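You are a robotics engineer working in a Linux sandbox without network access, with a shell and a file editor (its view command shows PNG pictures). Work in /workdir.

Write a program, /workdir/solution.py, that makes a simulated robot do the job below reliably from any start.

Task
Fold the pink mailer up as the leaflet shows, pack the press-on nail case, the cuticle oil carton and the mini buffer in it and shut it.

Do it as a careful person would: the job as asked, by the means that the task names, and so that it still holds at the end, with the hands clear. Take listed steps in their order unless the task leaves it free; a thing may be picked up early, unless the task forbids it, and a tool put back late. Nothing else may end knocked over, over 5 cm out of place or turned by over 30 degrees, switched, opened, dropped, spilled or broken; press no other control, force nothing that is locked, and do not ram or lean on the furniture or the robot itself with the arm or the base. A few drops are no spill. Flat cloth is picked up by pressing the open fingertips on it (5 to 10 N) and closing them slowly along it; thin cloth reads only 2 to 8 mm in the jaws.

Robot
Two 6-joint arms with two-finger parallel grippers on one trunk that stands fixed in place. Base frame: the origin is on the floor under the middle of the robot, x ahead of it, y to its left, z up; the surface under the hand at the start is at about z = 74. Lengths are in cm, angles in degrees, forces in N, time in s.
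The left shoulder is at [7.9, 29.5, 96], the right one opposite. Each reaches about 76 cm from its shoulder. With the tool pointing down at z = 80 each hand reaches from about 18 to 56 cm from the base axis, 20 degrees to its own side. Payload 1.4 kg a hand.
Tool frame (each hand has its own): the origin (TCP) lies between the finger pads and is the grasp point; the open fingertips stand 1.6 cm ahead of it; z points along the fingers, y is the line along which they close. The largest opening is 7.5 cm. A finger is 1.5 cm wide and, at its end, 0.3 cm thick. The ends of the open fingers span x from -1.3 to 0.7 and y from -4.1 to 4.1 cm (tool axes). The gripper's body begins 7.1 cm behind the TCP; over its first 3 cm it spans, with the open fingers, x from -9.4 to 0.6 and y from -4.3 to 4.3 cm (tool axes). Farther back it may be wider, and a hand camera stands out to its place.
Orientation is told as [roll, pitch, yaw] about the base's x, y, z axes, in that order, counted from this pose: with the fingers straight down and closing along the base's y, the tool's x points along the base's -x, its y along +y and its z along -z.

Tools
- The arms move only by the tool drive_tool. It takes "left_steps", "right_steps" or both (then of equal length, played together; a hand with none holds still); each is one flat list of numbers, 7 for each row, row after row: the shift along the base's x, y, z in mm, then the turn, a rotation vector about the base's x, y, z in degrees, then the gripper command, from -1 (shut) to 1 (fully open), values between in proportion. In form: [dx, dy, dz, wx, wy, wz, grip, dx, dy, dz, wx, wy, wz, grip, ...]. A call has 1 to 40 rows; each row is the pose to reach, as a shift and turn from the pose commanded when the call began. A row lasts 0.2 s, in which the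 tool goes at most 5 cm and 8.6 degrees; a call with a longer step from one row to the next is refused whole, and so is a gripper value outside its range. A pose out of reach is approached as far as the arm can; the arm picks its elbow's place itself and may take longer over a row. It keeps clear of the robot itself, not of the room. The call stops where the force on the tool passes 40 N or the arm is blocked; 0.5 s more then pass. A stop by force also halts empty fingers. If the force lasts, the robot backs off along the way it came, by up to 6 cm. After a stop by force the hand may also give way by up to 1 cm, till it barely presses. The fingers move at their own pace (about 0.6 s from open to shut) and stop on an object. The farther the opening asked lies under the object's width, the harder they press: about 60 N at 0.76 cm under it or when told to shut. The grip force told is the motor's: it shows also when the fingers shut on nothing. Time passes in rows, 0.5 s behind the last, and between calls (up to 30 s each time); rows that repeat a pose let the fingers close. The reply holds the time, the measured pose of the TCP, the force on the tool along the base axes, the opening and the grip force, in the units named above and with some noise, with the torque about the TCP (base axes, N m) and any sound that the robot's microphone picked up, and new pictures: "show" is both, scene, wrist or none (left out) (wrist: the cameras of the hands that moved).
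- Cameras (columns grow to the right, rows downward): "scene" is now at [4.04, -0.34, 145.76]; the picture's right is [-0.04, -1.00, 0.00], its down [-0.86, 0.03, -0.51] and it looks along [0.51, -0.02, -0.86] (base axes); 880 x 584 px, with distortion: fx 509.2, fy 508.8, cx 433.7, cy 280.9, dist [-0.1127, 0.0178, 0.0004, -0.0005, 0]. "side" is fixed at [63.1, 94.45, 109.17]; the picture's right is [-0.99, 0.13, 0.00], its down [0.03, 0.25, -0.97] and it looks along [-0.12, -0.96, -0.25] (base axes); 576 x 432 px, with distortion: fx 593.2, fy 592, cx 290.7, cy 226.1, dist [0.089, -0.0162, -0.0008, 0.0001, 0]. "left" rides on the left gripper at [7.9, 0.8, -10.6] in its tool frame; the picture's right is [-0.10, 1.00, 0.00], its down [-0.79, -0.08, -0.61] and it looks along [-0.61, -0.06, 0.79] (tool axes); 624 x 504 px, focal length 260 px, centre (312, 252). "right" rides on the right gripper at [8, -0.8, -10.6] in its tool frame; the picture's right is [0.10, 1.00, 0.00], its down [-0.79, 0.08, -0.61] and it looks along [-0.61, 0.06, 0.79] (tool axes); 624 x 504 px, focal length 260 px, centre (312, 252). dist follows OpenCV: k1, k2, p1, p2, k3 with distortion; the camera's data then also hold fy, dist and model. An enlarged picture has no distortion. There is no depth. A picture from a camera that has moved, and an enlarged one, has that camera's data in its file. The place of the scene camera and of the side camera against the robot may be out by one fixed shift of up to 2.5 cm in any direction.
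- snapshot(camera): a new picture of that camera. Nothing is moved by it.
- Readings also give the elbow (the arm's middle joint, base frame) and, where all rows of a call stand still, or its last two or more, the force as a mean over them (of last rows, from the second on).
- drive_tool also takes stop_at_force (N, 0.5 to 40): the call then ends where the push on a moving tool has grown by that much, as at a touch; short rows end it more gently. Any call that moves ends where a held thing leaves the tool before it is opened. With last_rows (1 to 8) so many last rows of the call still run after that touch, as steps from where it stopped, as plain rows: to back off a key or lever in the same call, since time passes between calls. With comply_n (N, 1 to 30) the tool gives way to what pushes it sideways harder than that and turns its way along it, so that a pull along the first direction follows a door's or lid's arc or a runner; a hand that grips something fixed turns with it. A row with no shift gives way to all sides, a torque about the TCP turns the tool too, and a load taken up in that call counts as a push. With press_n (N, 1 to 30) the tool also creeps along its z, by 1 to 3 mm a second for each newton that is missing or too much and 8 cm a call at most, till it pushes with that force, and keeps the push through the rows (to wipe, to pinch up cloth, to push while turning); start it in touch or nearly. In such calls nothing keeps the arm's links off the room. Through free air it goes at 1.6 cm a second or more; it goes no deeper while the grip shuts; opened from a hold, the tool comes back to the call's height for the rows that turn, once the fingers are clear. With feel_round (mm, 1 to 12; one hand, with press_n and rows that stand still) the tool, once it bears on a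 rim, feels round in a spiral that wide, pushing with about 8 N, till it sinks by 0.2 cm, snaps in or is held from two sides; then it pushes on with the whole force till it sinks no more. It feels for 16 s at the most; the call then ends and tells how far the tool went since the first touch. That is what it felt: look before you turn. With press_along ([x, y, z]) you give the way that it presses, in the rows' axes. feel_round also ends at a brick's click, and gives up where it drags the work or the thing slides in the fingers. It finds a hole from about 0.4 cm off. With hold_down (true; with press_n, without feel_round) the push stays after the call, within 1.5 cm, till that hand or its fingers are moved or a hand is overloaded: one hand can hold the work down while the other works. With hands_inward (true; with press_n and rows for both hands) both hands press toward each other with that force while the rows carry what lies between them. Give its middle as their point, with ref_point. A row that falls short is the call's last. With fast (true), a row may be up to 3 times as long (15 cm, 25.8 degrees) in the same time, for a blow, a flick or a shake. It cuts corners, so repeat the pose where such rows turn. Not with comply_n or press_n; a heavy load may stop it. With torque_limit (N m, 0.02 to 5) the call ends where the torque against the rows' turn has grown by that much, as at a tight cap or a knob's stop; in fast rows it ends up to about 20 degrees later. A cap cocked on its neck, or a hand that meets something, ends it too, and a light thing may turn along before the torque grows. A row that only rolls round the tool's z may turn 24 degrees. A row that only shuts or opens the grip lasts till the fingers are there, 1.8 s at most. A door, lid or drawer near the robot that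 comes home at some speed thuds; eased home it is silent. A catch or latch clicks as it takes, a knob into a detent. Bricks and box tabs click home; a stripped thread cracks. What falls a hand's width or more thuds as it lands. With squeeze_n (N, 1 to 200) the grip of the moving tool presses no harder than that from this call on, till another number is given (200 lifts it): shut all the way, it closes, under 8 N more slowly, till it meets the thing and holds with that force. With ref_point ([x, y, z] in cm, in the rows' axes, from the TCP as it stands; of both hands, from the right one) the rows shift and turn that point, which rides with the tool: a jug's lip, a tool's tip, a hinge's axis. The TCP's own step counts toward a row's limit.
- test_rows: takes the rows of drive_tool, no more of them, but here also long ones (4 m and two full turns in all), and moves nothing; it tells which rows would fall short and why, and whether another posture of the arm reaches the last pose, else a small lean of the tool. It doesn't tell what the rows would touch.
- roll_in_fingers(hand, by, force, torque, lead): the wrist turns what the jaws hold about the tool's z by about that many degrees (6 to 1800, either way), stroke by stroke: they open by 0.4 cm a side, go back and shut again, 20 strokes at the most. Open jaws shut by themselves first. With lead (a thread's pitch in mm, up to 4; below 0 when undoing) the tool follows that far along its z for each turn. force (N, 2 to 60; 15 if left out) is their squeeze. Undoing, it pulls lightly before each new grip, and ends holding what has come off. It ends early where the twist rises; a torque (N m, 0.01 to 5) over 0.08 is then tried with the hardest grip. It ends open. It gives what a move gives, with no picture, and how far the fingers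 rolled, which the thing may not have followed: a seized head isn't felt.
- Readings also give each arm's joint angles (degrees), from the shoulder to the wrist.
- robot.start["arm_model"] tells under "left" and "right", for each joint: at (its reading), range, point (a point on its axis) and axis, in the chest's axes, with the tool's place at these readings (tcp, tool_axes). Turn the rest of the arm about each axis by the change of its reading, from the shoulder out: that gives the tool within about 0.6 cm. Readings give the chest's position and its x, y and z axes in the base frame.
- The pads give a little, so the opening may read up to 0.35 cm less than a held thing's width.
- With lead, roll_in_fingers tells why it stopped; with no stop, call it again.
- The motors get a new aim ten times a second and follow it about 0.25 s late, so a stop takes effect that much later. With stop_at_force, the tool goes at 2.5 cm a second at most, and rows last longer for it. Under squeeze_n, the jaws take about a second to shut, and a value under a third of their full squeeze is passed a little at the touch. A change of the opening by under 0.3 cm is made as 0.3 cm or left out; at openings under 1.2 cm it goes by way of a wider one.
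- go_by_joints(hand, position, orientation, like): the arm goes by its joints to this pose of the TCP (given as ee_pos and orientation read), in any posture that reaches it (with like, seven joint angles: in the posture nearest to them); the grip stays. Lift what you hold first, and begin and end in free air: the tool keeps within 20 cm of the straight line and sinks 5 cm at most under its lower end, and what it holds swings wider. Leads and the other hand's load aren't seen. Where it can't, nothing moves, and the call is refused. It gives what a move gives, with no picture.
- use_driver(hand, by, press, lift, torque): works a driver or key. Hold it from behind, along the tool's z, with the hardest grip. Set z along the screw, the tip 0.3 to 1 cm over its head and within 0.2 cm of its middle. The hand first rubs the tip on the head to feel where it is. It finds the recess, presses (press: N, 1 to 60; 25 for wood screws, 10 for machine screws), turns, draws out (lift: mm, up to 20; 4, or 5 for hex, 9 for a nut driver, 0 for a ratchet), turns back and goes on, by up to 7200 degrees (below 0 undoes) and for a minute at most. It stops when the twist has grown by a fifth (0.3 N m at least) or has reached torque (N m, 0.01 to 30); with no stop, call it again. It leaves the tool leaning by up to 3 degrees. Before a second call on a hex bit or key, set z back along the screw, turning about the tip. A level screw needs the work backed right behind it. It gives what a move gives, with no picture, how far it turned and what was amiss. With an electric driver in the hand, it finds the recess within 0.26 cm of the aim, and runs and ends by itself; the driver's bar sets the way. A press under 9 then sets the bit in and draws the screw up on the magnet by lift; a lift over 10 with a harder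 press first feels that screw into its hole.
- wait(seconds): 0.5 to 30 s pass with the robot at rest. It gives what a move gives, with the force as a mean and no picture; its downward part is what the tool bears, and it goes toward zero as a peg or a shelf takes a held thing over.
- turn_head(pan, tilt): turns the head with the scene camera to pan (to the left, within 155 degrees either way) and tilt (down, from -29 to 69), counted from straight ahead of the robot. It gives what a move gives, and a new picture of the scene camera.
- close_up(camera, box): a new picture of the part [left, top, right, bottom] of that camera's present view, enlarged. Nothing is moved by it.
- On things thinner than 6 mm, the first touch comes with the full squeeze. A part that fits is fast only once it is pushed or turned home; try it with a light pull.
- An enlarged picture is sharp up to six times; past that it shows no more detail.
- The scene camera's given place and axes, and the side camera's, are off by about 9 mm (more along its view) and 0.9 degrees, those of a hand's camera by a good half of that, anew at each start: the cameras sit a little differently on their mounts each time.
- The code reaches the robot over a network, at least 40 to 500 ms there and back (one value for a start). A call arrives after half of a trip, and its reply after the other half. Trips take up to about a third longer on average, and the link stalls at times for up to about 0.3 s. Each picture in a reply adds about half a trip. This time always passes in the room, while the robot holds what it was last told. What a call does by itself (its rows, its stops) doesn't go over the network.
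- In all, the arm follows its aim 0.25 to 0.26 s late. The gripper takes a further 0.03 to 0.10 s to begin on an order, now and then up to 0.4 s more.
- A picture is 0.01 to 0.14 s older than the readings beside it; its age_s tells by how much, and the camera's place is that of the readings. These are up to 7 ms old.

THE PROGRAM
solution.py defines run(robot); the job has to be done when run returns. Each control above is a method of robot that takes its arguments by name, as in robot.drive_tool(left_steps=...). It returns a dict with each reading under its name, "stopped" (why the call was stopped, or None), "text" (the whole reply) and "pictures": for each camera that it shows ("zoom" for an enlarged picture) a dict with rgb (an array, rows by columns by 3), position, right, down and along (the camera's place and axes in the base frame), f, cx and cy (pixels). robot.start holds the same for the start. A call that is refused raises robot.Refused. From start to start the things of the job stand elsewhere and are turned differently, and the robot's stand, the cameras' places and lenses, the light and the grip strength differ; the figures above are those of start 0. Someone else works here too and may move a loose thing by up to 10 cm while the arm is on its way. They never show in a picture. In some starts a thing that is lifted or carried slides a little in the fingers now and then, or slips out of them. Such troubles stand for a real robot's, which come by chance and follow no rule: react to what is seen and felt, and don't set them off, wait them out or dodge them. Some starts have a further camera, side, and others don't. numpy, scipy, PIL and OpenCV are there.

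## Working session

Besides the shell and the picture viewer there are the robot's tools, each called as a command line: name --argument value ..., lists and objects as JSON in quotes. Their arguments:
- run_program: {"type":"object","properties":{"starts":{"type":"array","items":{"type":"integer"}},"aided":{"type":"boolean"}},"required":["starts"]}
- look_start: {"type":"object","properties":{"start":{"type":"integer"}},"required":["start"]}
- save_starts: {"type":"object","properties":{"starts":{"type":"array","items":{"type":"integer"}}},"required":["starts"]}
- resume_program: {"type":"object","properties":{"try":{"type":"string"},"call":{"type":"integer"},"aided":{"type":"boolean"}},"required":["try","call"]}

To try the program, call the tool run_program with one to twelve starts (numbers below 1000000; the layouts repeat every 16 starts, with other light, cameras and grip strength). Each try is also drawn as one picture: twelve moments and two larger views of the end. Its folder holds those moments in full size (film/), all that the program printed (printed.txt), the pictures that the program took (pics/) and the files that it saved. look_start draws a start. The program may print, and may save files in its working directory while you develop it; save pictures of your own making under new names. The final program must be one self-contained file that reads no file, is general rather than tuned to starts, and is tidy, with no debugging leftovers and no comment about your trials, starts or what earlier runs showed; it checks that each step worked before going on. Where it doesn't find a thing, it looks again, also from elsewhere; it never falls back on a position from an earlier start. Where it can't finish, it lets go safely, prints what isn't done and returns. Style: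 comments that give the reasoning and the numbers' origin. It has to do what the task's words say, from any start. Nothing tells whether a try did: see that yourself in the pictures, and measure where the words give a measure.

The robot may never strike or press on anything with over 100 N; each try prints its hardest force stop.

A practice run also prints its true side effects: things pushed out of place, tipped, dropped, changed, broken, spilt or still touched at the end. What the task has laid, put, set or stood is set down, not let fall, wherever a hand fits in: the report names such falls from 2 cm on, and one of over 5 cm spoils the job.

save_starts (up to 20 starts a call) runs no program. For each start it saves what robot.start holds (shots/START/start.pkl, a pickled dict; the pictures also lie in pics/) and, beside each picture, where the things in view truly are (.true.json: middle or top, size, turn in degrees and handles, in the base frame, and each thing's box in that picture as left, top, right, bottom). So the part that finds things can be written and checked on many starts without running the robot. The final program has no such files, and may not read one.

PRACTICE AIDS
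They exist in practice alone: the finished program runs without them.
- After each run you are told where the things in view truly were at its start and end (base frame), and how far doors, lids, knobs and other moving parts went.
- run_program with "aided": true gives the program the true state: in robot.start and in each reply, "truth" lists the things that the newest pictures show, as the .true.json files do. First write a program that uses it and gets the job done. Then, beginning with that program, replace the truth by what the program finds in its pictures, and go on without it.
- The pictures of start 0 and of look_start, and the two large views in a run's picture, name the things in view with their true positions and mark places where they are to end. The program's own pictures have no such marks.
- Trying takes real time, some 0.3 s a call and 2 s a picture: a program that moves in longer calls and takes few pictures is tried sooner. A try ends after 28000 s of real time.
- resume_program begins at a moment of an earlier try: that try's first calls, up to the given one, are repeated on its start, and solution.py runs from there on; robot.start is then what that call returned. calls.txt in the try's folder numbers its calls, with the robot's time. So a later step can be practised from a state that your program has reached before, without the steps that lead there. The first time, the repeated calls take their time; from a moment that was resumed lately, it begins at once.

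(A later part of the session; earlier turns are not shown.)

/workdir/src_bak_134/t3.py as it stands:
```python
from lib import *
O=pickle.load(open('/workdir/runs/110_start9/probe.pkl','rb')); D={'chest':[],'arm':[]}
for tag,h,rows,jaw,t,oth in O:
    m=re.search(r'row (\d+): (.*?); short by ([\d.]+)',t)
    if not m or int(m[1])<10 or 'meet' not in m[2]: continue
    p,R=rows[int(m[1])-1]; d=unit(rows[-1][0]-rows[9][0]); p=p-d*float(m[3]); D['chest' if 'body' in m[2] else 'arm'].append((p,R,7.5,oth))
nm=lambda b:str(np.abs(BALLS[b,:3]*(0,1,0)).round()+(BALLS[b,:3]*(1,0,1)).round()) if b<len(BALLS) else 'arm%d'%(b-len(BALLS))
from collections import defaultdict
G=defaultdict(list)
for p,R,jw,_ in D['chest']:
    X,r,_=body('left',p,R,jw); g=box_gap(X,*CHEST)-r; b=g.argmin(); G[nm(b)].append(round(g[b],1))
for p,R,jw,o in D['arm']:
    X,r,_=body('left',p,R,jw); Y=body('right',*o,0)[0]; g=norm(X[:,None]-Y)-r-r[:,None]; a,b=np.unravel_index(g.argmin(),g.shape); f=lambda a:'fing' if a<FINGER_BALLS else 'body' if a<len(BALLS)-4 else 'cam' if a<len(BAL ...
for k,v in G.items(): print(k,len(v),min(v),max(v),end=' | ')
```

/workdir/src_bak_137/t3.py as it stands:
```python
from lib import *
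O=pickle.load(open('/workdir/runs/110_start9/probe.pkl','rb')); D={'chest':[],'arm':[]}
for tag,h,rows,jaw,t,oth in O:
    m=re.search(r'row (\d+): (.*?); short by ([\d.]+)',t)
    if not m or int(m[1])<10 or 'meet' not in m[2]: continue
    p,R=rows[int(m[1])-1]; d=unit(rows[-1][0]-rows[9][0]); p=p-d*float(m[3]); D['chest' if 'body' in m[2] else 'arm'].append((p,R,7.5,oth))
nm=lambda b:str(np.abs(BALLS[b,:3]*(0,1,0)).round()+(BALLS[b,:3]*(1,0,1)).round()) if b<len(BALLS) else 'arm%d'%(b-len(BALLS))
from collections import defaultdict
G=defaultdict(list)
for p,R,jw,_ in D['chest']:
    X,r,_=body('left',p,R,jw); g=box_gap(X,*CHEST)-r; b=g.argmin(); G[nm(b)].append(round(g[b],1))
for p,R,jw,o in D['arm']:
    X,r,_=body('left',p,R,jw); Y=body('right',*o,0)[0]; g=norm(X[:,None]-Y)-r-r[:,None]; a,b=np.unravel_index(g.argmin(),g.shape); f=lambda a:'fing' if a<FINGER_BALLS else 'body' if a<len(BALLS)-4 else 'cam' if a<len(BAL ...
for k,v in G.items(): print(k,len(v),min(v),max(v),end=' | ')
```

```bash
cd /workdir/src && cat i_bench.py
```

```text
# ---------------------------------------------------------------- keeping track

GAZES = ((-3, 60), (-25, 62), (22, 58), (-3, 45))  # pan and tilt; the first shows all that the hands can reach
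TIPPED = 21  # with its lid leaning back, the mailer may also come to rest on its tuck flap, rocked back this far


class Eyes:
    """The head's camera tells where things are. A hand's camera tells where that hand is among them."""

    def __init__(self, robot):
        self.rig, self.space = Rig(robot), Space()
        self.hands = self.rig.hands
        self.mailer = self.tray_home = self.wood = self.gaze = self.head = None
        self.head_turn, self.head_shift = np.eye(3), np.zeros(3)
        self.woods = {name: [wood_colour(View(robot.start['pictures'][name]))] for name in HANDS}

    def balls(self, name, pad=0.0):
        hand = self.hands[name]
        X, r, _ = body(name, *hand.pose, hand.opening)
        return X, r + pad

    def head_view(self, around=None, gaze=None):
        """The whole scene in a direction, or a close-up around some points."""
        if around is None:
            picture = self.rig.picture('scene') if gaze == self.gaze else self.rig.call('turn_head', pan=gaze[0], tilt=gaze[1])['pictures']['scene']
        else:
            px, size = project(self.head, around), self.head['rgb'].shape[1::-1]
            box = *np.clip(px.min(0) - 30, 0, np.subtract(size, 60)), *np.clip(px.max(0) + 30, 60, size)
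            picture = self.rig.call('close_up', camera='scene', box=[int(a) for a in box])['pictures']['zoom']
        view = View(picture, None, [ball for name in HANDS for ball in zip(*self.balls(name, 1.0))])
        view.turn, view.shift = self.head_turn, self.head_shift
        plate = [(CHEST[1][0] + 0.3, y, CHEST[1][2]) for y in range(-45, 46, 5)] + [(0, y, CHEST[1][2]) for y in (45, -45)]
        cv2.fillPoly(view.blind, [np.int32(project(view.camera, vec(plate)))], 1)
        if around is None:
            self.gaze, self.head = gaze, view.camera
        return view

    def hand_view(self, name, load=()):
        hand, picture = self.hands[name], self.rig.picture(name)
        p, R = hand.raw
        if hand.opening > 6 and len(hand.mounts) < 7:
            hand.mounts += [d for d in [mount_error(picture, p, R, hand.opening)] if d is not None]
        place, turn = picture['position'] + R @ np.median(hand.mounts or [np.zeros(3)], 0), hand.pose[1] @ R.T
        picture = {**picture, 'position': hand.pose[0] + turn @ (place - p), **{k: turn @ picture[k] for k in ('right', 'down', 'along')}}
        own = list(zip(*self.balls(name, 0.45)))[:len(BALLS) - 4]
        own += [(hand.pose[0] + hand.pose[1] @ point + UP, 1.8) for point in load]
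        view = View(picture, hand.pose[0], own + list(zip(*self.balls(OTHER[name], 1.3))))
        self.woods[name].append(wood_colour(view))
        return view

    def wood_for(self, name):
        """Many of a hand's pictures show little of the table, so the colour is taken from the most wooden fifth of them."""
        return sorted(self.woods[name], key=lambda wood: 2 * wood[0] - wood[1])[len(self.woods[name]) // 5]

    def search(self, thing, view=None):
        """Find a thing near its last place or anywhere, turning the head if need be. Gives it and the view."""
        for gaze in GAZES:
            view = view or self.head_view(gaze=gaze)
            self.wood = self.wood or wood_colour(view)
            for radius, turn in ((13, 36), (42, 180)):
                found, score = find(view, self.wood, thing, radius, turn)
                if score > (0.35 if thing.name in GOODS else 0.45) + 0.2 * (turn < 180):
                    return found, view
            view = None
        raise Failed(f'the {thing.name} is not to be seen')

    def make_out(self, view, mailer, creases):
        """Fit the mailer closely. If it has another shape than was thought, the rough search may have put it wrong."""
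        shapes = [with_angles(self.mailer, [(name, angle)]) for name, spread in creases.items() for angle in likely_angles(mailer, name, spread, 25)]
        found = [find(view, self.wood, state, 18, 48) for state in [mailer] + shapes]
        mailer = found[np.argmax([score + 0.04 * (k == 0) for k, (_, score) in enumerate(found)])][0]
        close, fits = self.head_view(mailer.rims()), []
        for base in (0, TIPPED):
            state = mailer if base == mailer.angle['base'] else find(view, self.wood, self.mailer.but(base=base), 18, 48)[0]
            state = refine([close], fit(close, state, place=1, yaw=3, **doubts(state, 5, **creases))[0], 6, **creases)
            state, share = fit(close, state, place=0.3, yaw=1, reach=1, **doubts(state, 3))
            fits.append((agreement(close, state) - base / 3, share, state))
            if share > 0.8 or mailer.angle['back'] < 40:
                break
        _, share, mailer = max(fits, key=lambda result: result[0])
        if share < 0.55:
            raise Failed('the mailer does not look as it should')
        return mailer

    def take_stock(self, **creases):
        """Find mailer, tray and table afresh. The head's camera is put where, on average, it agrees with the hands."""
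        fixes = np.vstack([hand.fixes for hand in self.hands.values()])
        offset = fixes.sum(0) / max(len(fixes), 1) * (1, 1, 0, 0, 0, 0)
        self.head_shift = self.head_shift - offset[:3]
        for hand in self.hands.values():
            hand.fixes, hand.shift = hand.fixes - offset, hand.shift - offset[:3]
        mailer, view = self.search(self.mailer or Mailer((45, -5), 0))
        if self.mailer is None:
            # The flat blank's size and shape tell the camera's height and tilt.
            mailer = fit(view, mailer, turn=0.6, shift=1.5, place=9, yaw=9)[0]
            self.head_turn, self.head_shift = view.turn, view.shift
        else:
            mailer = self.make_out(view, mailer, creases)
        self.mailer, tray = mailer.settled(), self.space.things.get(TRAY)
        if not tray or self.hidden(self.mailer) < 0.25:
            before = tray or Thing(TRAY, vec(55, 5, TABLE), 0)
            seen = self.search(before, view)[0]
            # The tray looks the same when turned right round, so its turn is followed from one look to the next.
            self.space.things[TRAY] = tray = seen.moved(seen.centre, before.yaw + wrap(seen.yaw - before.yaw, 180))
        self.space.table, home = self.space.table or Table(view, self.wood, mailer, tray), self.tray_home or tray
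        self.space.table.map.middle -= offset[:3]
        self.tray_home = home.moved(home.centre - offset[:3], home.yaw)

    def hidden(self, mailer):
        """The share of the tray that the mailer hides from the head."""
        return (card_depth(mailer, self.head['position'], self.space.things[TRAY].underside()) < 1).mean()

    def register(self, name, view, **creases):
        """Fit a hand's view to the mailer. If that takes more than a hand is ever off, the mailer has been moved."""
        def guesses():
            yield np.eye(3), ZERO, 1
            seen = find(view, self.wood_for(name), self.mailer, 6, 12)[0]
            turn = rot(UP, self.mailer.yaw - seen.yaw)
            yield turn, self.mailer.centre - view.pivot - turn @ (seen.centre - view.pivot), 1
            for shift in (ZERO, *1.5 * arm_plane(np.arange(0, 360, 90))[0]):
                yield np.eye(3), shift, 1.4
        fits, hand = [], self.hands[name]
        for view.turn, view.shift, doubt in guesses():
            mailer, found = fit(view, self.mailer, turn=2.5 * doubt, shift=0.7 * doubt, reach=2.5 * doubt, **doubts(self.mailer, 2.5, **creases))
            fits.append((agreement(view, mailer), found, mailer, view.turn, view.shift))
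            view.turn, view.shift = np.eye(3), ZERO
            if found > (0.8 if len(hand.fixes) else 0.9):
                break
        _, found, mailer, view.turn, view.shift = max(fits, key=lambda result: result[0])
        off = norm(view.shift + [hand.shift, hand.pose[0] - hand.raw[0]]).min()
        if found < 0.5 or off > (3.5 if len(hand.fixes) > 4 else 5.5):
            raise Failed(f'the {name} hand does not see the mailer where it was')
        return mailer

    def put_right(self, name, view):
        self.hands[name].put_right(view.shift, view.turn)
        self.space.bias[name] = self.hands[name].bias

    def look(self, name, **creases):
        """Put a hand's pose right by what its camera shows of the mailer, and the creases that it is to work on."""
        view = self.hand_view(name, self.space.loads.get(name, ()))
        self.mailer = self.register(name, view, **creases).settled()
        self.put_right(name, view)
        return view

    def measure(self, name, **creases):
        """See with two cameras what has become of the creases that a hand has worked on."""
        head, view = self.head_view(self.mailer.rims()), self.hand_view(name)
        mailer, found = fit(head, self.mailer, place=0.7, yaw=2.5, **creases)
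        if found < 0.8 and self.held:
            # The work may have turned the mailer round the hand that holds it.
            pivot = self.hands[self.held.hand].pose[0]
            turned = [self.mailer.moved(pivot + rot(UP, by) @ (self.mailer.centre - pivot), self.mailer.yaw + by) for by in (-13, -6, 6, 13)]
            fits = [(mailer, found)] + [fit(head, state, place=0.7, yaw=2.5, **creases) for state in turned]
            mailer, found = fits[np.argmax([agreement(head, state) - 3 * (k > 0) for k, (state, _) in enumerate(fits)])]
        if found > 0.6:
            self.mailer = self.mailer.moved(mailer.centre, mailer.yaw)
        mailer = refine([head, view], self.register(name, view, **creases), 2.5, **creases)
        self.mailer = fit(view, mailer, turn=1, shift=0.3, reach=1, **doubts(mailer, 2.5))[0].settled()
        self.put_right(name, view)


class Bench(Eyes):
    """Both hands at the mailer: getting about, holding it, and sliding it to where they can work on it."""

    held = None

    def travel(self, name, p, R, jaws=None):
        """Go to a pose through free air. With no jaws given, the grip stays as it is."""
        hand = self.hands[name]
        if norm(p - hand.aim[0]) > 15 or norm(rotvec(R @ hand.aim[1].T)) > 45:
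            hand.forget_posture()
        slim = None if jaws is None else min(jaws, hand.jaws)
        for _ in range(2):
            poses, room = self.space.route(name, hand.aim, (p, R), hand.opening if slim is None else slim, self.mailer, self.balls(OTHER[name]))
            if room > -0.3:
                self.rig.move(name, [Step(*pose, slim) for pose in poses] + [Step(jaws=jaws)], stride=3.5)
                hand.check_aim()
                return
            if not self.held or self.held.hand == name:
                self.park(OTHER[name])
        raise Cramped(f'the {name} hand found no free way')

    def park(self, name):
        hand = self.hands[name]
        if norm(hand.aim[0] - PARKED[name][0]) > 6:
            if self.mailer:
                poses, _ = self.space.route(name, hand.aim, PARKED[name], hand.jaws, self.mailer, self.balls(OTHER[name]))
            else:
                poses = zip(*fk(name, np.linspace(hand.joints, ik(name, *PARKED[name])[0], 12)))
            self.rig.move(name, [Step(*pose) for pose in poses] + [Step(jaws=WIDE)], stride=3.5, squeeze_n=200)
            hand.check_aim()

    def clear_view(self):
        self.let_go()
        for name in sorted(HANDS, key=lambda name: -self.hands[name].pose[0][2]):
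            self.park(name)

    def survey(self, **creases):
        """Look at everything with the hands out of the way. A mailer that has rocked back is set on its base again."""
        self.clear_view()
        self.take_stock(**creases)
        if self.mailer.angle['base']:
            self.hold(self.plan([RIGHTING], []))
            self.mailer = self.mailer.but(base=0)
            self.clear_view()
            self.take_stock(**creases)

    def approach(self, plan):
        """Bring a hand to the first step of a plan. Its jaws stay open until its camera's mount is known."""
        step = plan.steps(self.mailer)[0]
        self.travel(plan.hand, step.p, step.R, WIDE if len(self.hands[plan.hand].mounts) < 3 else step.jaws)

    def touch_down(self, name, over, pressing):
        """Meet a surface at 2 cm a second, for a faster touch is a blow, and then press."""
        self.rig.move(name, [over])
        self.rig.move(name, [pressing._replace(push=-6 * UP)], stride=0.4)
        # If it has met the surface early, the stiff arm would press far too hard.
        hand = self.hands[name]
        p, R = hand.pose
        hand.shift = hand.shift + np.clip((hand.aim[0] - p) @ R[:, 2], 0, 1) * R[:, 2]
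        self.rig.move(name, [pressing], stride=0.8)

    def feel(self, name, level, most):
        """A fingertip that presses on something tells its own height better than the camera does."""
        hand = self.hands[name]
        p, R = hand.pose
        error = level - (p + fingertip(R, hand.opening, -UP) - corner_drop(R))[2]
        hand.shift = hand.shift + np.clip(error, -most, most) * UP
        return error

    def grip(self, plan, name):
        """Close on a panel. Gives the rest of the plan's steps for the spot and the turn at which the jaws did close."""
        rig, hand, steps = self.rig, self.hands[plan.hand], plan.steps(self.mailer)
        rig.move(hand.name, steps[:2], stride=1.5)
        rig.settle(hand.name, steps[1])
        rig.go(hand.name, jaws=0)
        (p, R), (Q, t) = hand.pose, steps[2].mailer.frame(name)
        if norm(p - steps[1].p) > 2 or hand.opening < CARD / 3:
            raise Failed('the jaws did not get over the card')
        return list(plan.way.steps(self.mailer, Q.T @ R, ((p + TIP * R[:, 2] - t) @ Q)[:2]))[2:]

    def hold(self, plan, look=True):
        self.approach(plan)
        if not plan.way.pinched:
            if look:
                self.look(plan.hand)
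            steps = plan.steps(self.mailer)
            self.touch_down(plan.hand, *steps[1:3])
            self.rig.move(plan.hand, steps[3:], stride=1.5)
        else:
            self.look(plan.hand, **{plan.way.pinched: 4})
            steps = self.grip(plan, plan.way.pinched)
            self.rig.move(plan.hand, steps[1:], stride=1.0)
        self.held, self.mailer = plan, steps[-1].mailer

    def lean_back(self, angle):
        """The hand that holds a back ear turns the back wall to an angle."""
        hand, by = self.hands[self.held.hand], angle - self.mailer.angle['back']
        (p, R), Q, pivot = hand.aim, rot(self.mailer.u, by), self.mailer.crease('back')[0]
        self.rig.go(hand.name, pivot + Q @ (p - pivot), Q @ R, push=hand.push, stride=1)
        self.mailer = self.mailer.but(back=angle)

    def let_go(self):
        if self.held:
            if self.held.way is AT_EAR and not self.mailer.stands('L'):
                self.lean_back(64)  # where it would spring to
            name, pinched, self.held = self.held.hand, self.held.way.pinched, None
            p, R = self.hands[name].pose
            if pinched:
                self.rig.move(name, [Step(p, R), Step(jaws=3)], rest=3)
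                self.rig.go(name, p - 6 * R[:, 2])
            else:
                self.rig.move(name, [Step(p + 0.5 * UP, R), Step(p + 4 * UP)])

    def back_off(self):
        """Whatever the hands were about: ease the push, open the jaws, and draw the fingers out along their length."""
        holder, self.held, self.space.loads = self.held and self.held.hand, None, {}
        for name in sorted(HANDS, key=lambda name: name == holder):
            hand = self.hands[name]
            if self.mailer and hand.pose[0][2] < TABLE + 26:
                # Bent card springs back and takes the soft hand along, so the aim follows it twice.
                for step in (lambda p, R: Step(), Step, Step, lambda p, R: Step(jaws=WIDE if p[2] > TABLE + 9 else max(hand.opening + 1, 3), push=hand.push),
                             lambda p, R: Step(p - 7 * R[:, 2]), lambda p, R: Step(p + max(3, TABLE + 16 - p[2]) * UP)):
                    with suppress(Failed):
                        self.rig.move(name, [step(*hand.pose)], stride=1.2, rest=2)

    def plan(self, ways, holds):
        plan = choose(self.space, self.mailer, ways, holds, self.held)
        if not plan or plan.room < 0:
            raise Cramped('the hands have no room')
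        return plan

    def prepare(self, ways, holds):
        """Choose how to do a piece of work, hold the mailer for it, and bring the working hand over its start."""
        plan = self.plan(ways, holds)
        old, new = self.held, plan.hold
        if not (old and new and (old.way, old.i, old.hand) == (new.way, new.i, new.hand)):
            self.let_go()
            self.park(plan.hand if new else OTHER[plan.hand])
            if new:
                self.hold(new)
        self.approach(plan)
        return plan

    def slide_to(self, goal):
        for near in (0.8, 2, 3):
            if apart(goal.pose, self.mailer.pose) > near:
                plan = plan_slide(self.space, self.mailer, goal)
                self.let_go()
                self.park(OTHER[plan.hand])
                self.hold(plan)
                self.survey()

    def stand(self, home, works, inertia=0.5):
        """Slide the mailer to a place near home where the hands have room for these works, unless it is at one."""
        for inertia in (inertia, 1.2):
            goal = best_stand(self.space, self.mailer, home, works, inertia)[1]
            if goal is self.mailer:
                return
            self.slide_to(goal)
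```

```bash
cd /workdir/src && cat l_job.py && cat t3.py
```

```text
# ---------------------------------------------------------------- the job

# The arms are short and their wrists turn little, so each stage has its own best place and turn for the base (x, y, yaw).
FOR_WING = {'R': (36, -12, -135), 'L': (32, -11, -88)}
FOR_WALLS, FOR_SIDES, FOR_PACKING, FOR_LID = (38, -12, -135), (41, -11, -84), (37, -9, -90), (39, -5, -158)
FOR_REFOLD = {'wingR': (33, -13, -128), 'wingL': (36, -16, -88)}
UPRIGHT_WING, TURNED_EAR = 80, 74
FRONT_ENOUGH = 149  # after less the front wall leans out, and its ears then stand too high for the side walls to roll over them
RIDGE = 9.2         # where the top of a side wall is highest until its tabs are home
TRIES = 7
EARS = ('fearR', 'bearR', 'fearL', 'bearL')
HOLDS = {'L': [AT_EAR], 'R': [AT_SIDE]}


def wing_sweeps(name, rest):
    """A finger that fits under a low wing may lack the reach to fold it right over. Then it first raises it for a better one."""
    return [sweep_over(name, 168, 10.6, rest)] + [sweep_over(name, 85, 10.6, rest, 1.3)] * (rest < 35)


def wing_works(mailer, side):
    name, holds = 'wing' + side, [ON_LID[side]]
    rest = mailer.angle[name]
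    return ([({}, [flip_up(name, 12)], holds)] * (rest < 7)
            + [({name: angle}, wing_sweeps(name, angle), holds) for angle in {max(rest, 14), max(rest, 40)}])


def side_works(side):
    ears = dict.fromkeys(EARS, 90)
    return [(ears, [roll_over(side)], HOLDS[side]), ({**ears, **dict.fromkeys(wall_creases(side), 90)}, [press_top(side, RIDGE, 14)], [])]


def side_doubts(side):
    return {'outer' + side: 24, 'inner' + side: 24, 'back': 10, 'front': 4}


def front_works(rest):
    """While the wall is lifted, the base has to be held near it or it tilts. Then that hand makes way for the wall."""
    angles = {'back': 78, 'lid': -55, 'front': rest}
    return ([(angles, [sweep_over('front', 100, 19, rest, rocked=rest < ROCK)], [AFTER_ROCKING if rest < ROCK else BY_FRONT])] * (rest < 30)
            + [({**angles, 'front': max(rest, 45)}, [sweep_over('front', FRONT_BEND, 19, 45)], [ON_BASE])])


class Job(Packer):
    """The steps of the leaflet. The wings are bent first, because they are the only handles that the flat blank has."""

    def __init__(self, robot):
        super().__init__(robot)
        self.clicks, self.presses = dict.fromkeys(SIGN, 0), dict.fromkeys(SIGN, 0)
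        self.flips, self.front_bends, self.twists = dict.fromkeys(SIGN, 0), [], 0
        self.caught = self.trouble = None
        self.tidying = [('put the tray back', self.tray_is_home, lambda: self.drag_tray(*self.tray_error()), {})]

    def raise_wing(self):
        """The blank is hard to turn before it has a handle, so the wing that has more room as it lies comes first."""
        def task(side):
            return (*FOR_WING[side][:2], FOR_WING[side][2] if handles(self.mailer) else self.mailer.yaw), wing_works(self.mailer, side)

        def merit(side):
            return best_stand(self.space, self.mailer, *task(side))[0] + 0.1 * (side == 'L') + self.mailer.angle['wing' + side]
        sides = [side for side in SIGN if self.mailer.angle['wing' + side] <= UPRIGHT_WING]
        side = sides[0] if len(sides) == 1 else max(sides, key=merit)
        name = 'wing' + side
        self.stand(*task(side))
        for _ in range(2):
            if self.mailer.angle[name] < 7:
                self.flips[side] += 1
                self.flip(name, [ON_LID[side]], (9, 11, 13, 15)[self.flips[side] % 4])
        if self.mailer.angle[name] >= 7:
            self.sweep(name, wing_sweeps(name, self.mailer.angle[name]), [ON_LID[side]])

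    def raise_back(self):
        self.stand(FOR_WALLS, [({}, Z_FOLDS, [BY_BACK])] + front_works(0))
        self.back_wall()
        self.survey(back=15, lid=15, bearR=6, bearL=6)

    def raise_front(self):
        self.stand(FOR_WALLS, front_works(self.mailer.angle['front']))
        upright = self.mailer.angle['front'] >= 30
        bend = self.sweep('front', *front_works(self.mailer.angle['front'])[0][1:], most=14)
        self.front_bends += [bend] * upright

    def front_stands(self):
        """The ears may stop the wall short of the full bend. Then it gains by a second bending, and hardly by a third."""
        return self.mailer.angle['front'] > (66 if max(self.front_bends, default=0) > FRONT_ENOUGH else max(66, 114 - 16 * len(self.front_bends)))

    def turn_ear(self, name):
        """The place is chosen for the ears that are still to come too, which saves sliding."""
        later = [ear for ear in EARS if self.mailer.angle[ear] <= TURNED_EAR]
        self.stand(FOR_SIDES, [(dict.fromkeys(later[:k], 90), [swing_in(ear)], [AT_FRONT]) for k, ear in enumerate(later)] + side_works('L')[:1])
        before = self.mailer.angle[name]
        self.swing(name, [AT_FRONT])
        if self.mailer.angle[name] < min(before + 15, 60):
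            raise Cramped('the ear did not turn from there')

    def close_side(self, side):
        clicks = self.rig.clicks
        try:
            if self.mailer.stands(side):
                self.presses[side] += 1
                if self.presses[side] > 1:
                    self.squeeze_wall(side)
                self.press_tabs(side, RIDGE + (0.3, 0, -0.3)[self.presses[side] % 3], min(12 + 4 * self.presses[side], HARDEST))
            else:
                self.presses[side] = 0
                self.stand(FOR_SIDES, side_works(side), 0.9)
                self.side_wall(side, HOLDS[side])
        finally:
            self.clicks[side] += self.rig.clicks - clicks
        self.survey(**side_doubts(side))
        if self.clicks[side] > 1:
            self.mailer = self.mailer.but(**dict.fromkeys(wall_creases(side), 90)).settled()

    def square_wing(self, name):
        """A wing that leans inward is in the tuck flap's way, and one that leans outward catches on the side wall."""
        if self.mailer.angle[name] > 94:
            self.stand(self.mailer.pose, [({}, EASE_WING[name], ON_BOX)])
            self.twist(EASE_WING[name], **{name: 90})
        else:
            self.stand(FOR_REFOLD[name], [({}, [refold(name)], ON_BOX)])
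            self.refold_wing(name)
        self.caught = None
        self.survey(**{name: 8})

    def bend_tuck(self):
        """This also opens the lid, if it is half shut."""
        self.stand(FOR_LID, [({}, BEND_TUCK, ON_BOX), ({'lid': -49, 'tuck': 80}, [tuck_in()], ON_BOX)])
        self.twist(BEND_TUCK, tuck=76, lid=np.interp(self.mailer.angle['lid'], (-60, 0), (-49, -28)))
        self.twists += 1

    def tucked(self):
        return self.mailer.angle['lid'] > max(55, 160 - self.mailer.angle['tuck'])

    def close_lid(self):
        self.twists = 0
        try:
            if self.tucked():
                self.stand(FOR_LID, [({}, [press_lid()], [])])
                self.press_again(HARDEST)
            else:
                self.stand(FOR_LID, [({}, [tuck_in()], ON_BOX)])
                self.shut(21)
        except Failed as trouble:
            self.mailer = self.mailer.but(tuck=min(self.mailer.angle['tuck'], 98))
            self.caught = min(EASE_WING, key=self.mailer.angle.get) if isinstance(trouble, Jammed) else None
            raise
        self.survey(lid=25, tuck=20)

    def stages(self):
        """Lists of steps. A step is a name, whether it is done, the work, and the creases in doubt if that breaks off."""
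        def side_wall(side):
            # Each of its two tabs clicks as it goes home.
            return ('roll the side walls in', lambda: self.mailer.stands(side) and (self.clicks[side] > 1 or self.presses[side] > 2),
                    partial(self.close_side, side), side_doubts(side))

        def wings(least, most):
            return [('set the wings square', lambda name=name: self.tucked() or (least < self.mailer.angle[name] < most and name != self.caught),
                     partial(self.square_wing, name), {'lid': 10, name: 10}) for name in EASE_WING]
        yield [('find the mailer', lambda: self.mailer is not None, self.survey, {})]
        yield [('bend the wings', lambda some=some: some(self.mailer.angle['wing' + side] > UPRIGHT_WING for side in SIGN),
                self.raise_wing, {'wingR': 26, 'wingL': 26}) for some in (any, all)]
        yield [('raise the back wall', lambda: self.mailer.angle['back'] > 52, self.raise_back, {'back': 20, 'lid': 20, 'wingR': 10})]
        yield [('raise the front wall', self.front_stands, self.raise_front, {'front': 26, 'fearR': 11, 'fearL': 11})]
        yield [('turn the ears in', lambda ear=ear: self.mailer.angle[ear] > TURNED_EAR or self.mailer.stands('L'),
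                partial(self.turn_ear, ear), {'back': 10, ear: 24}) for ear in EARS] + [side_wall('L')]
        yield [side_wall(side) for side in 'LR']
        yield [('pack the ' + name, lambda name=name: name in self.packed, partial(self.pack, name), {}) for name in GOODS]
        yield self.tidying
        yield from ([step] for step in wings(85, 97))
        # A finger slides off a flap that stands at much less than a right angle, instead of laying it over.
        yield [('shut the lid', lambda: self.tucked() or self.mailer.angle['lid'] < 8, self.bend_tuck, {'lid': 30, 'tuck': 20}), *wings(81, 100),
               ('bend the tuck flap', lambda: self.tucked() or self.mailer.angle['tuck'] > 77 - 6 * self.twists, self.bend_tuck, {'lid': 22, 'tuck': 25}),
               ('shut the lid', lambda: self.tucked() and self.mailer.angle['lid'] > 83, self.close_lid, {'lid': 30, 'tuck': 20})]

    def recover(self, creases):
        for side in SIGN:
            if self.presses[side] and self.clicks[side] < 2:
                creases = {**side_doubts(side), **creases}
        for _ in range(3):
            try:
                self.back_off()
                self.space.things = {name: thing for name, thing in self.space.things.items() if name == TRAY}
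                self.survey(**creases)
                return
            except Failed as trouble:
                print(f'While getting clear: {trouble}.')
                creases = {'back': 10, 'lid': 15, **creases}

    def attempt(self, text, work, creases):
        """After any trouble, get clear and look at everything again. A place that is cramped, or brings the same trouble twice, is shunned."""
        try:
            work()
        except Failed as trouble:
            print(f'Trying to {text}: {trouble}.')
            if self.mailer and (isinstance(trouble, Cramped) or str(trouble) == self.trouble):
                self.space.cramped.append(self.mailer.pose)
            self.trouble = str(trouble)
            self.recover(creases)
        else:
            self.space.cramped, self.trouble = [], None

    def finish(self, stage):
        """Work at the first step that is not done, for a later look may show that an earlier one has failed."""
        tries = [0] * len(stage)
        while True:
            k = next((k for k, (_, done, *_) in enumerate(stage) if not done()), None)
            if k is None or tries[k] == TRIES:
                return [] if k is None else stage[k:]
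            tries[k] += 1
            self.attempt(stage[k][0], *stage[k][2:])

    def do(self):
        """Each stage rests on those before it, but none on the tidying, which is also seen to at the very end."""
        stages = list(self.stages())
        for k, stage in enumerate(stages):
            left = self.finish(stage)
            if left and stage is not self.tidying:
                left += [step for later in stages[k + 1:] if later is not self.tidying for step in later]
                break
        left += self.finish(self.tidying)
        if left:
            self.recover({})
            print('Not done: ' + ', '.join(dict.fromkeys(text for text, *_ in left)) + '.')
        else:
            print('The mailer is folded, packed and shut.')


def run(robot):
    Job(robot).do()
import glob,re,os
for d in sorted(glob.glob('/workdir/runs/1[34][0479]_start*')):
    L=open(d+'/log.txt').read().splitlines(); T={}
    for l in open(d+'/trace.txt'): T[int(l.split()[0])]=l
    for i,l in enumerate(L):
        m=re.match(r'\s*\d+-(\d+) follow lid (7\d|6\d)/(\d+) tuck \d+/(\d+)',l)
        if m:
            n=int(m[1]); ms=re.search(r'measure \w (\S+) lid~(\S+)',L[i-1]); out=[]
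            for k in range(n+1,n+6):
                if k in T:
                    t=re.search(r'tip\[\S+ (\S+) (\S+)\].*F\[\S+ (\S+) (\S+)\].* o(\S+)',T[k]); out.append(f'{t[1]},{t[2]},o{float(t[5]):.1f},F{t[4]}')
            nxt=[x for x in L[i+1:i+5] if 'stock' in x]
            print(os.path.basename(d)[:3]+'_'+d.split('start')[1],ms and ms[2],m[2]+'/'+m[3],m[4],' | '.join(out[:4]),re.search(r'lid~(\S+)',nxt[0])[1] if nxt else '')
```

```bash
cd /workdir/src && sed -n 200,506p h_ways.py
```

```text
    def steps(mailer, turn, spot):
        # A crease springs back from a few degrees. The front wall's ears would jam on the base if it leant inward.
        mailer = mailer.but(**{name: mailer.angle[name] + np.clip(86 - mailer.angle[name], -6, 8) * (not mailer.stands('L'))})
        p, R = pinch(mailer, name, turn, spot)
        yield Step(p - 6 * R[..., 2], R, wide, ZERO, mailer)
        yield Step(p, R, wide, ZERO, mailer)
        yield Step(p, R, 0, ZERO, mailer)
        if not path:
            # The hand is too soft sideways to keep anything in place by itself; the table's friction does that.
            yield Step(p, R, 0, -10 * UP, mailer)
        for state in path:
            state = mailer.moved(state.centre, state.yaw)
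            yield Step(*pinch(state, name, turn, spot), 0, -2 * UP, state)
    wide = 4.5 if name in HANDLES else 3.5
    layers = [layer + name[-1] for layer in ('top', 'inner', 'fear', 'bear') if name.startswith('outer')]
    return Way(steps, in_plane(PANELS[name][2], SLANTS), spots, layers, name)


def take_ear(side):
    """A back ear is pinched and set upright together with its wall, which also holds the mailer."""
    name = 'bear' + side

    def steps(mailer, turn, spot):
        mailer = mailer.but(**{name: mailer.angle[name] + 4})
        p, R = pinch(mailer, name, turn, spot)
        yield Step(p - 5 * R[..., 2], R, 2.6, ZERO, mailer)
        yield Step(p, R, 2.6, ZERO, mailer)
        for k in (0, 0.5, 1):
            state = mailer.but(back=(1 - k) * mailer.angle['back'] + k * 90)
            yield Step(*pinch(state, name, turn, spot), 0, -k * np.interp(state.angle[name], (0, 80), (3, 10)) * UP, state)
    return Way(steps, in_plane((0, 1), range(-72, 73, 6)), [(SIGN[side] * u, 8.3) for u in (12.4, 13, 13.6)], ('fear' + side,), name)


def carry(name, out, slants, spots, goals, askew=0):
    """A panel is pinched and taken through goals, each a few angles of the creases that it hangs on."""
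    def steps(mailer, turn, spot):
        before, mailer = mailer, mailer.but(**{name: mailer.angle[name] + askew})
        p, R = pinch(mailer, name, turn, spot)
        yield Step(p - 5.5 * R[..., 2], R, 4.5 + abs(askew) / 10, ZERO, before)
        yield Step(p, R, 4.5 + abs(askew) / 10, ZERO, before)
        yield Step(p, R, 0, ZERO, mailer)
        for goal in goals:
            for k in (1 / 3, 1 / 2, 1):
                mailer = mailer.toward(goal, k)
                p, R = pinch(mailer, name, turn, spot)
                yield Step(p, R, 0, ZERO, mailer)
        yield Step(p - 5 * R[..., 2], R, 4.5, ZERO, mailer)
    return Way(steps, in_plane(out, slants), spots, pinched=name)


def press_top(side, u, force, v=0, leans=(0, -15, 15, -30, 30)):
    """The level ends of shut fingers stand across the ridge of a finished side wall."""
    def steps(mailer, turn, spot):
        R = mailer.R @ turn
        p = mailer.on('base', spot, 6.3 + CARD / 2) - R[..., 2] * TIP + corner_drop(R)
        yield Step(p + 3 * UP, R, 0, ZERO, mailer)
        yield Step(p + UP, R, 0, ZERO, mailer)
        yield Step(p, R, 0, -force * UP, mailer)
    (R, cost), askew = turns((0, 1), leans, (0, -9, 9), (0, 180)), vec(0, -25, 25, -48, 48)
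    turned = (spin(np.outer(askew, UP))[:, None] @ R).reshape(-1, 3, 3), np.add.outer(np.abs(askew) / 200, cost).ravel()
    return Way(steps, turned, [(SIGN[side] * u, v)], [layer + side for layer in ('outer', 'top', 'inner', 'fear', 'bear', 'wing')] + ['front'])


def astride(state, name, turn, spot, jaws, depth, gap=0.0, steep=0.0, push=(0, 0)):
    """Jaws astride the fold between the lid and one of its flaps, pushing along the lid and onto it.

    The outer fingertip is at a depth past the fold and a gap off the lid, and the fingers are steeper than the lid by an angle.
    """
    _, out, face = state.crease(name)
    Q = rot(np.cross(face, out), steep)
    R, tip = Q @ state.frame('lid')[0] @ turn, state.on('lid', spot, -CARD / 2 - gap) - depth * out
    return Step(tip - fingertip(R, jaws, -Q @ face), R, jaws, push[1] * face - push[0] * out, state)


def lay_over(mailer, name, turn, spot):
    """Open jaws slide over the lid's rim and lay a flap over."""
    for depth, gap, jaws, angle in ((-4.8, 1.8, 5.4, 0), (-2.3, 1.8, 5.4, 0), (1, 1.8, 5.4, 110), (1.7, 0.4, 3.8, 121), (HEM, 0.2, HEM_JAWS, 136)):
        yield astride(mailer.but(**{name: max(angle, mailer.angle[name])}), name, turn, spot, jaws, depth, gap, push=(5 * (depth > 0), 0))


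def refold(name):
    """A wing is squeezed nearly flat. It springs up between the fingers, which only clear it wide open and with one of them on the lid."""
    def steps(mailer, turn, spot):
        yield from lay_over(mailer, name, turn, spot)
        yield astride(mailer.but(**{name: bend_for(92)}), name, turn, spot, 1.5, HEM)
        for depth in (2.7, -3.3):
            yield astride(mailer.but(**{name: 92}), name, turn, spot, WIDE, depth, -0.7)
    return Way(steps, in_plane(PANELS[name][2], SLANTS + (-60, 60)), [(PANELS[name][1][0], v) for v in (18, 19.3)], (name, 'lid', 'tuck'))


def tuck_in(depth=HEM):
    """The lid is lowered by its fold, with the tuck flap held back. Inside the front wall the jaws let it unfold.

    The flap is not squeezed flat, for it has to spring against that wall to hold the lid.
    """
    def steps(mailer, turn, spot):
        def step(lid, tuck, jaws, steep=0, along=0, more=0, depth=depth):
            # The push along the lid goes through the flap, 3 cm from the lid, and so helps to shut it.
            onto = max(crease_torque(17.5, lid - mailer.angle['lid']) - 3 * along, 0) / (11.4 - depth)
            return astride(mailer.but(lid=lid, tuck=tuck), 'tuck', turn, spot, jaws, depth, 0, steep, (along, onto + more))
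        yield from lay_over(mailer, 'tuck', turn, spot)
        # By the last of these the push is steep enough for the mailer to stay in place without being held.
        for lid, along in zip(np.linspace(mailer.angle['lid'], 40, 6)[1:], (2, 2, 2, 2.5, 3)):
            yield step(lid, 140, HEM_JAWS, 0, along)
        # By degrees the tool comes to halve the angle between lid and flap.
        for lid, half, steep, along in ((50, 21, 10, 2.5), (61, 23, 20, 1.5), (72, 27, 29, 0.5)):
            yield step(lid, 180 - 2 * half, max(HEM_JAWS, 2 * min(depth, 4) * sin(half) + 2 * CARD), steep, along)
        # Then the front finger climbs over the ridge, and comes down on the lid just behind it.
        for lid, steep, ahead, more in ((72, 50, 0.9, 0), (73, 80, 1.0, 0), (78, 100, 1.0, 1), (89, 105, -1.5, 3), (91, 91, -1.5, 5)):
            yield step(lid, 178 - lid, depth + ahead, steep, 0.5, more)
        yield step(91, 90, 0, 82, 0, 6, 1.5)
    return Way(steps, in_plane((0, 1), SLANTS), [(u, 23.6) for u in (-2, 0, 2)], ('tuck', 'lid', 'front'), cost=(0.3, 0, 0.3), held_for=10)


def press_lid():
    """Shut fingertips press down a lid whose flap is inside the front wall."""
    def steps(mailer, turn, spot):
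        for lid, gap, force in ((mailer.angle['lid'], 4, 0), (mailer.angle['lid'], 1, 0), (91, 0, 10)):
            R, state = mailer.R @ turn, mailer.but(lid=lid, tuck=181 - lid)
            yield Step(state.on('lid', spot, -CARD / 2 - gap) - R[..., 2] * TIP + corner_drop(R), R, 0, -force * UP, state)
    R, lean = leaning((0, 15))
    return Way(steps, (R, lean / 30), [(0, 22)], ('lid', 'tuck', 'front'))


def z_fold(bend, wing, lid):
    """The right wing, pinched, carries the lid's crease round the back wall's arc while the lid keeps its slope.

    A pinch slips at about 0.8 N m, so it is as near to that crease as the wing's shape allows.
    """
    def steps(mailer, turn, spot):
        p, R = pinch(mailer, 'wingR', turn, spot)
        yield Step(p - 5.5 * R[..., 2], R, 3.5, ZERO, mailer)
        yield Step(p, R, 3.5, ZERO, mailer)
        rest, first = mailer.angle['back'], mailer.angle['back'] + mailer.angle['lid']
        for back in np.linspace(rest, bend, 8):
            slope = np.interp(back, (rest, bend), (first, lid))
            state = mailer.but(back=back, lid=slope - back, wingR=np.interp(back, (rest, rest + 30), (mailer.angle['wingR'], wing)))
            force = (crease_torque(19, back, rest) + crease_torque(17.5, max(back - slope, 0))) / 6.3
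            yield Step(*pinch(state, 'wingR', turn, spot), 0, force * state.across('back')[1], state)
    return Way(steps, in_plane((1, 0), SLANTS), [(9.9, 15)], ('lid', 'table'), 'wingR', abs(wing - 92) / 60 + abs(lid - 40) / 60)


def pick_and_put(thing, goals=()):
    """Goods are taken by their long sides and set down at one of the goals, each a place and a turn in the mailer."""
    width, wide = thing.size[1], min(WIDE, thing.size[1] + 2.8)

    def steps(mailer, turn, spot):
        def pose(centre, Q, lean, jaws):
            R = Q @ spin(lean[..., None] * vec(1, 0, 0)) @ turn
            return centre + (0.25 + np.abs(R[..., 2:, 1]) * jaws / 2) * UP + corner_drop(R) - TIP * R[..., 2], R
        p, R = pose(thing.centre, thing.R, spot[..., 0], wide)
        yield Step(p + 7 * UP, R, wide, ZERO, mailer)
        yield Step(p + 2.5 * UP, R, wide, ZERO, mailer)
        yield Step(p, R, wide, ZERO, mailer)
        yield Step(*pose(thing.centre, thing.R, spot[..., 0], width), width, ZERO, mailer)
        if goals:
            p, R = pose(mailer.on('base', spot[..., 2:4], CARD / 2), mailer.R @ spin(spot[..., 4:] * UP), spot[..., 1], width)
            yield Step(p + 7.7 * UP, R, width, ZERO, mailer)
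            yield Step(p + 3 * UP, R, width + 0.9, ZERO, mailer)
            yield Step(p, R, width + 0.9, ZERO, mailer)
    # Jaws that lean across the thing still have to meet both its sides: open, one may be 1.3 cm higher than the other.
    most = atan2(1.3, wide)
    spots = vec([(a, b, *goal) for a, b, goal in product((0, -most, most), (0, -16, 16), goals or [()])])
    cost = np.abs(spots[:, 0]) / most * 0.7 + np.abs(spots[:, 1]) / 50
    return Way(steps, turns((0, 1), (0,), (0, -15, 15, -30, 30), (0, 180)), spots, ('table', *SIZES), cost=cost)


def look_in():
    """A hand's camera looks steeply down into the mailer."""
    def steps(mailer, turn, spot):
        R = mailer.R @ turn
        yield Step(mailer.on('base', spot, 24) + 8 * R[..., 0] * (1, 1, 0) - R @ CAMERA, R, WIDE, ZERO, mailer)
    R, lean = leaning((0, 15, 30))
    aimed = R[:, 2] @ unit(-CAMERA) < -cos(43)
    return Way(steps, (R[aimed], lean[aimed] / 40), [(0, 0)])


HANDLES = {'wingR': [(10.6, 18.5)], 'wingL': [(-10.6, 18.5)], 'front': [(u, -8.6) for u in (-6.5, -4, 4, 6.5)]}
ON_LID = {side: press_on(list(product(s * vec(-5, -1, 3), (10, 15, 19)))) for side, s in SIGN.items()}
BY_BACK = press_on(list(product((0, 2, 4, 6), (-2,))))
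BY_FRONT, AFTER_ROCKING = (press_on(list(product((-4, 0, 4), (-0.5,))), after=way) for way in (None, rock_back()))
# The farther aside the base is held, the more a push on the front wall turns it.
ON_BASE = press_on(list(product((-5, -2, 0, 2, 5), (2.5,))), cost=(0.7, 0.2, 0, 0.2, 0.7))
RIGHTING = press_on(list(product((-4, 0, 4), (0, 1.5))), 7)
AT_SIDE = take_wall('outerL', [(-12.6, v) for v in (-2, 0, 2)])
AT_FRONT = take_wall('front', HANDLES['front'])
ON_BOX = [AT_FRONT] + [press_top(side, 9.4, 13, -4.3, (0, -20, 20, -31, 31, -42, 42)) for side in SIGN]
AT_EAR = take_ear('R')
Z_FOLDS = [z_fold(140, wing, lid) for wing in (94, 80) for lid in (24, 38)]
EASE_WING = {name: [carry(name, PANELS[name][2], SLANTS, HANDLES[name], [], -8)] for name in ('wingR', 'wingL')}
# A crease has some play. The lid is left at the front end of its play, so that it does not give way when the flap is laid over.
BEND_TUCK = [carry('tuck', (0, 1), SLANTS, [(u, 25.6) for u in (-4, 0, 4)], [{'lid': -92, 'tuck': 154}, {'lid': -25, 'tuck': 82}], askew)
             for askew in (25, -20)]


# ---------------------------------------------------------------- where to work

def apart(pose, other):
    """How far poses (x, y, yaw) are from each other; 4 degrees count as a centimetre."""
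    off = vec(pose) - other
    return np.hypot(norm(off[..., :2]), wrap(off[..., 2]) / 4)


def handles(mailer):
    """The panels by which the mailer can be slid and turned."""
    return ['front'] if mailer.angle['front'] > 55 else [name for name in ('wingR', 'wingL') if mailer.angle[name] > 55]


class Slides:
    """The poses within the hands' reach to which the mailer can be slid without touching anything, and the ways there."""

    GRID = np.stack(np.meshgrid(np.arange(22, 56, 1.5), np.arange(-33, 13, 1.5), np.arange(-200, -44, 5), indexing='ij'), -1)
    POSES, NODES = GRID.reshape(-1, 3), np.arange(GRID.size // 3).reshape(GRID.shape[:3])

    def __init__(self, space, mailer):
        self.mailer, self.first = mailer, self.node(mailer.pose)
        self.room = self.clearances(space).ravel()
        a = self.NODES[1:-1, 1:-1, 1:-1].ravel()
        a, b = np.repeat(a, 27), (a[:, None] + self.NODES[:3, :3, :3].ravel() - self.NODES[1, 1, 1]).ravel()
        free = np.minimum(self.room[a], self.room[b]) > min(0.3, self.room[self.first] - 0.1)
        a, b = a[free], b[free]
        cost = apart(self.POSES[a], self.POSES[b]) * (1 + 2 * (worry(self.room[a]) + worry(self.room[b])) ** 2)
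        self.before = csgraph.dijkstra(csr_matrix((cost, (a, b)), (len(self.room),) * 2), False, self.first, True)[1]

    def clearances(self, space):
        """Flat card passes under the robot's chest, and raised card over the tray. The base may jut over the table's edge."""
        table, X = space.table, self.mailer.local(self.mailer.rims())
        ground, things = table.map.points(), [thing for thing in space.things.values() if self.mailer.gap('base', thing.centre) > 1]
        maps = np.stack([np.min([table.free, box_gap(ground, *TRUNK)] + [thing.gap(ground) for thing in things], 0),
                         np.minimum(table.free, ground[..., 0] - CHEST[1][0]), table.inside + 4.5])
        kinds = [X[X[:, 2] < 4], X[X[:, 2] > 3], self.mailer.local(self.mailer.outline('base'))]
        places = np.pad(self.GRID[:, :, :1, :2], ((0, 0), (0, 0), (0, 0), (0, 1)))
        return np.stack([np.min([table.map.read(image, places + points @ rot(UP, yaw).T).min(-1) for image, points in zip(maps, kinds) if len(points)], 0)
                         for yaw in self.GRID[0, 0, :, 2]], -1)

    def node(self, pose):
        return np.argmin(apart(pose, self.POSES))

    def state(self, pose):
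        return self.mailer.moved(pose, pose[2])

    def stands(self, home):
        nodes = self.NODES[::2, ::2, ::2].ravel()
        poses = self.POSES[nodes[(self.before[nodes] >= 0) & (self.room[nodes] > 1)]]
        return map(self.state, poses[np.argsort(apart(home, poses))[:90]])

    def path(self, goal):
        nodes = [np.argmin(apart(goal.pose, self.POSES) + 99 * (self.before < 0))]
        while self.before[nodes[0]] >= 0:
            nodes.insert(0, self.before[nodes[0]])
        poses = self.POSES[nodes]
        poses[1:-1] = (poses[:-2] + 2 * poses[1:-1] + poses[2:]) / 4
        return [self.mailer, *map(self.state, poses[:0:-2][::-1])]

    def room_if_slipping(self, pose):
        """Under fingers that press near its middle, the blank may fall 60 % short of its turn."""
        state, short = self.state(pose), 0.6 * wrap(self.mailer.yaw - pose[2])
        centre = state.at(0, 9, 0) - rot(UP, short) @ (9 * state.v)
        return min(self.room[self.node(pose)], self.room[self.node(vec(*centre[:2], pose[2] + short))])

    def looped(self, path):
        """Pressed card turns with the fingers only while it slides, by 2 degrees to the centimetre. Loops make up the distance."""
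        poses = np.unwrap([state.pose for state in path], axis=0, period=360)
        loops = round((abs(poses[-1, 2] - poses[0, 2]) / 2 - norm(poses[-1, :2] - poses[0, :2])) / (2 * np.pi * LOOP) + 0.4)
        if loops < 1:
            return path
        k = np.linspace(0, 1, 10 * loops + 1)
        line = np.transpose([np.interp(k, np.linspace(0, 1, len(path)), column) for column in poses.T])
        ways = [line + LOOP * (arm_plane(phase + 360 * loops * k)[0] - arm_plane(phase + 0 * k)[0]) for phase in range(0, 360, 45)]
        return [*map(self.state, min(ways, key=lambda way: sum(worry(self.room_if_slipping(pose)) for pose in way)))]


def best_stand(space, mailer, home, works, inertia=0.5):
    """A score and a pose near home with room for all works, or else for the first ones.

    A work is the angles that it starts from, its ways and its holds.
    """
    def score(state, bonus, floor):
        bonus, room = bonus - 0.035 * apart(home, state.pose) - sum(max(0, 1 - apart(pose, state.pose) / 4) for pose in space.cramped), enough
        for k, (angles, ways, holds) in enumerate(hardest_first):
            if room + bonus > floor:
                plan = choose(space, state.but(**angles), ways, holds)
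                room = min(room, plan.room if plan else -2)
                if room + bonus <= floor:
                    hardest_first.insert(0, hardest_first.pop(k))
        return room + bonus - 5 * (room < 0.2)
    hardest_first, enough = list(works), 1.3
    best = score(mailer, inertia, -np.inf), mailer
    for state in Slides(space, mailer).stands(home) if best[0] < enough else ():
        best = max(best, (score(state, 0, best[0]), state), key=lambda pair: pair[0])
    return best if best[0] > -2 or len(works) == 1 else best_stand(space, mailer, home, works[:(len(works) + 1) // 2], inertia)


def plan_slide(space, mailer, goal):
    """The grip that slides the mailer to a goal, or as far toward it as one grip reaches. A handle is better than friction."""
    slides, spots = Slides(space, mailer), list(product((-5, 0, 5), (-3, 3, 9)[:2 + (mailer.angle['back'] < 7)]))
    path, (force, jaws) = slides.path(goal), (19, WIDE) if abs(wrap(goal.yaw - mailer.yaw)) > 5 else (12, 0)
    for by_handle, share in product((True, False), (1, 0.75, 0.5, 0.3)):
        part = path[:1 + int(np.ceil(share * (len(path) - 1)))]
        ways = ([take_wall(name, HANDLES[name], part) for name in handles(mailer)] if by_handle
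                else [press_on(spots, force, slides.looped(part) if share > 0.3 else part, jaws=jaws)])
        plan = (by_handle or share == 0.3 or slides.room_if_slipping(part[-1].pose) > 0) and choose(space, mailer, ways, [])
        if plan and plan.room > 0.4:
            return plan
    raise Failed('no hand can slide the mailer to where there is room')
```

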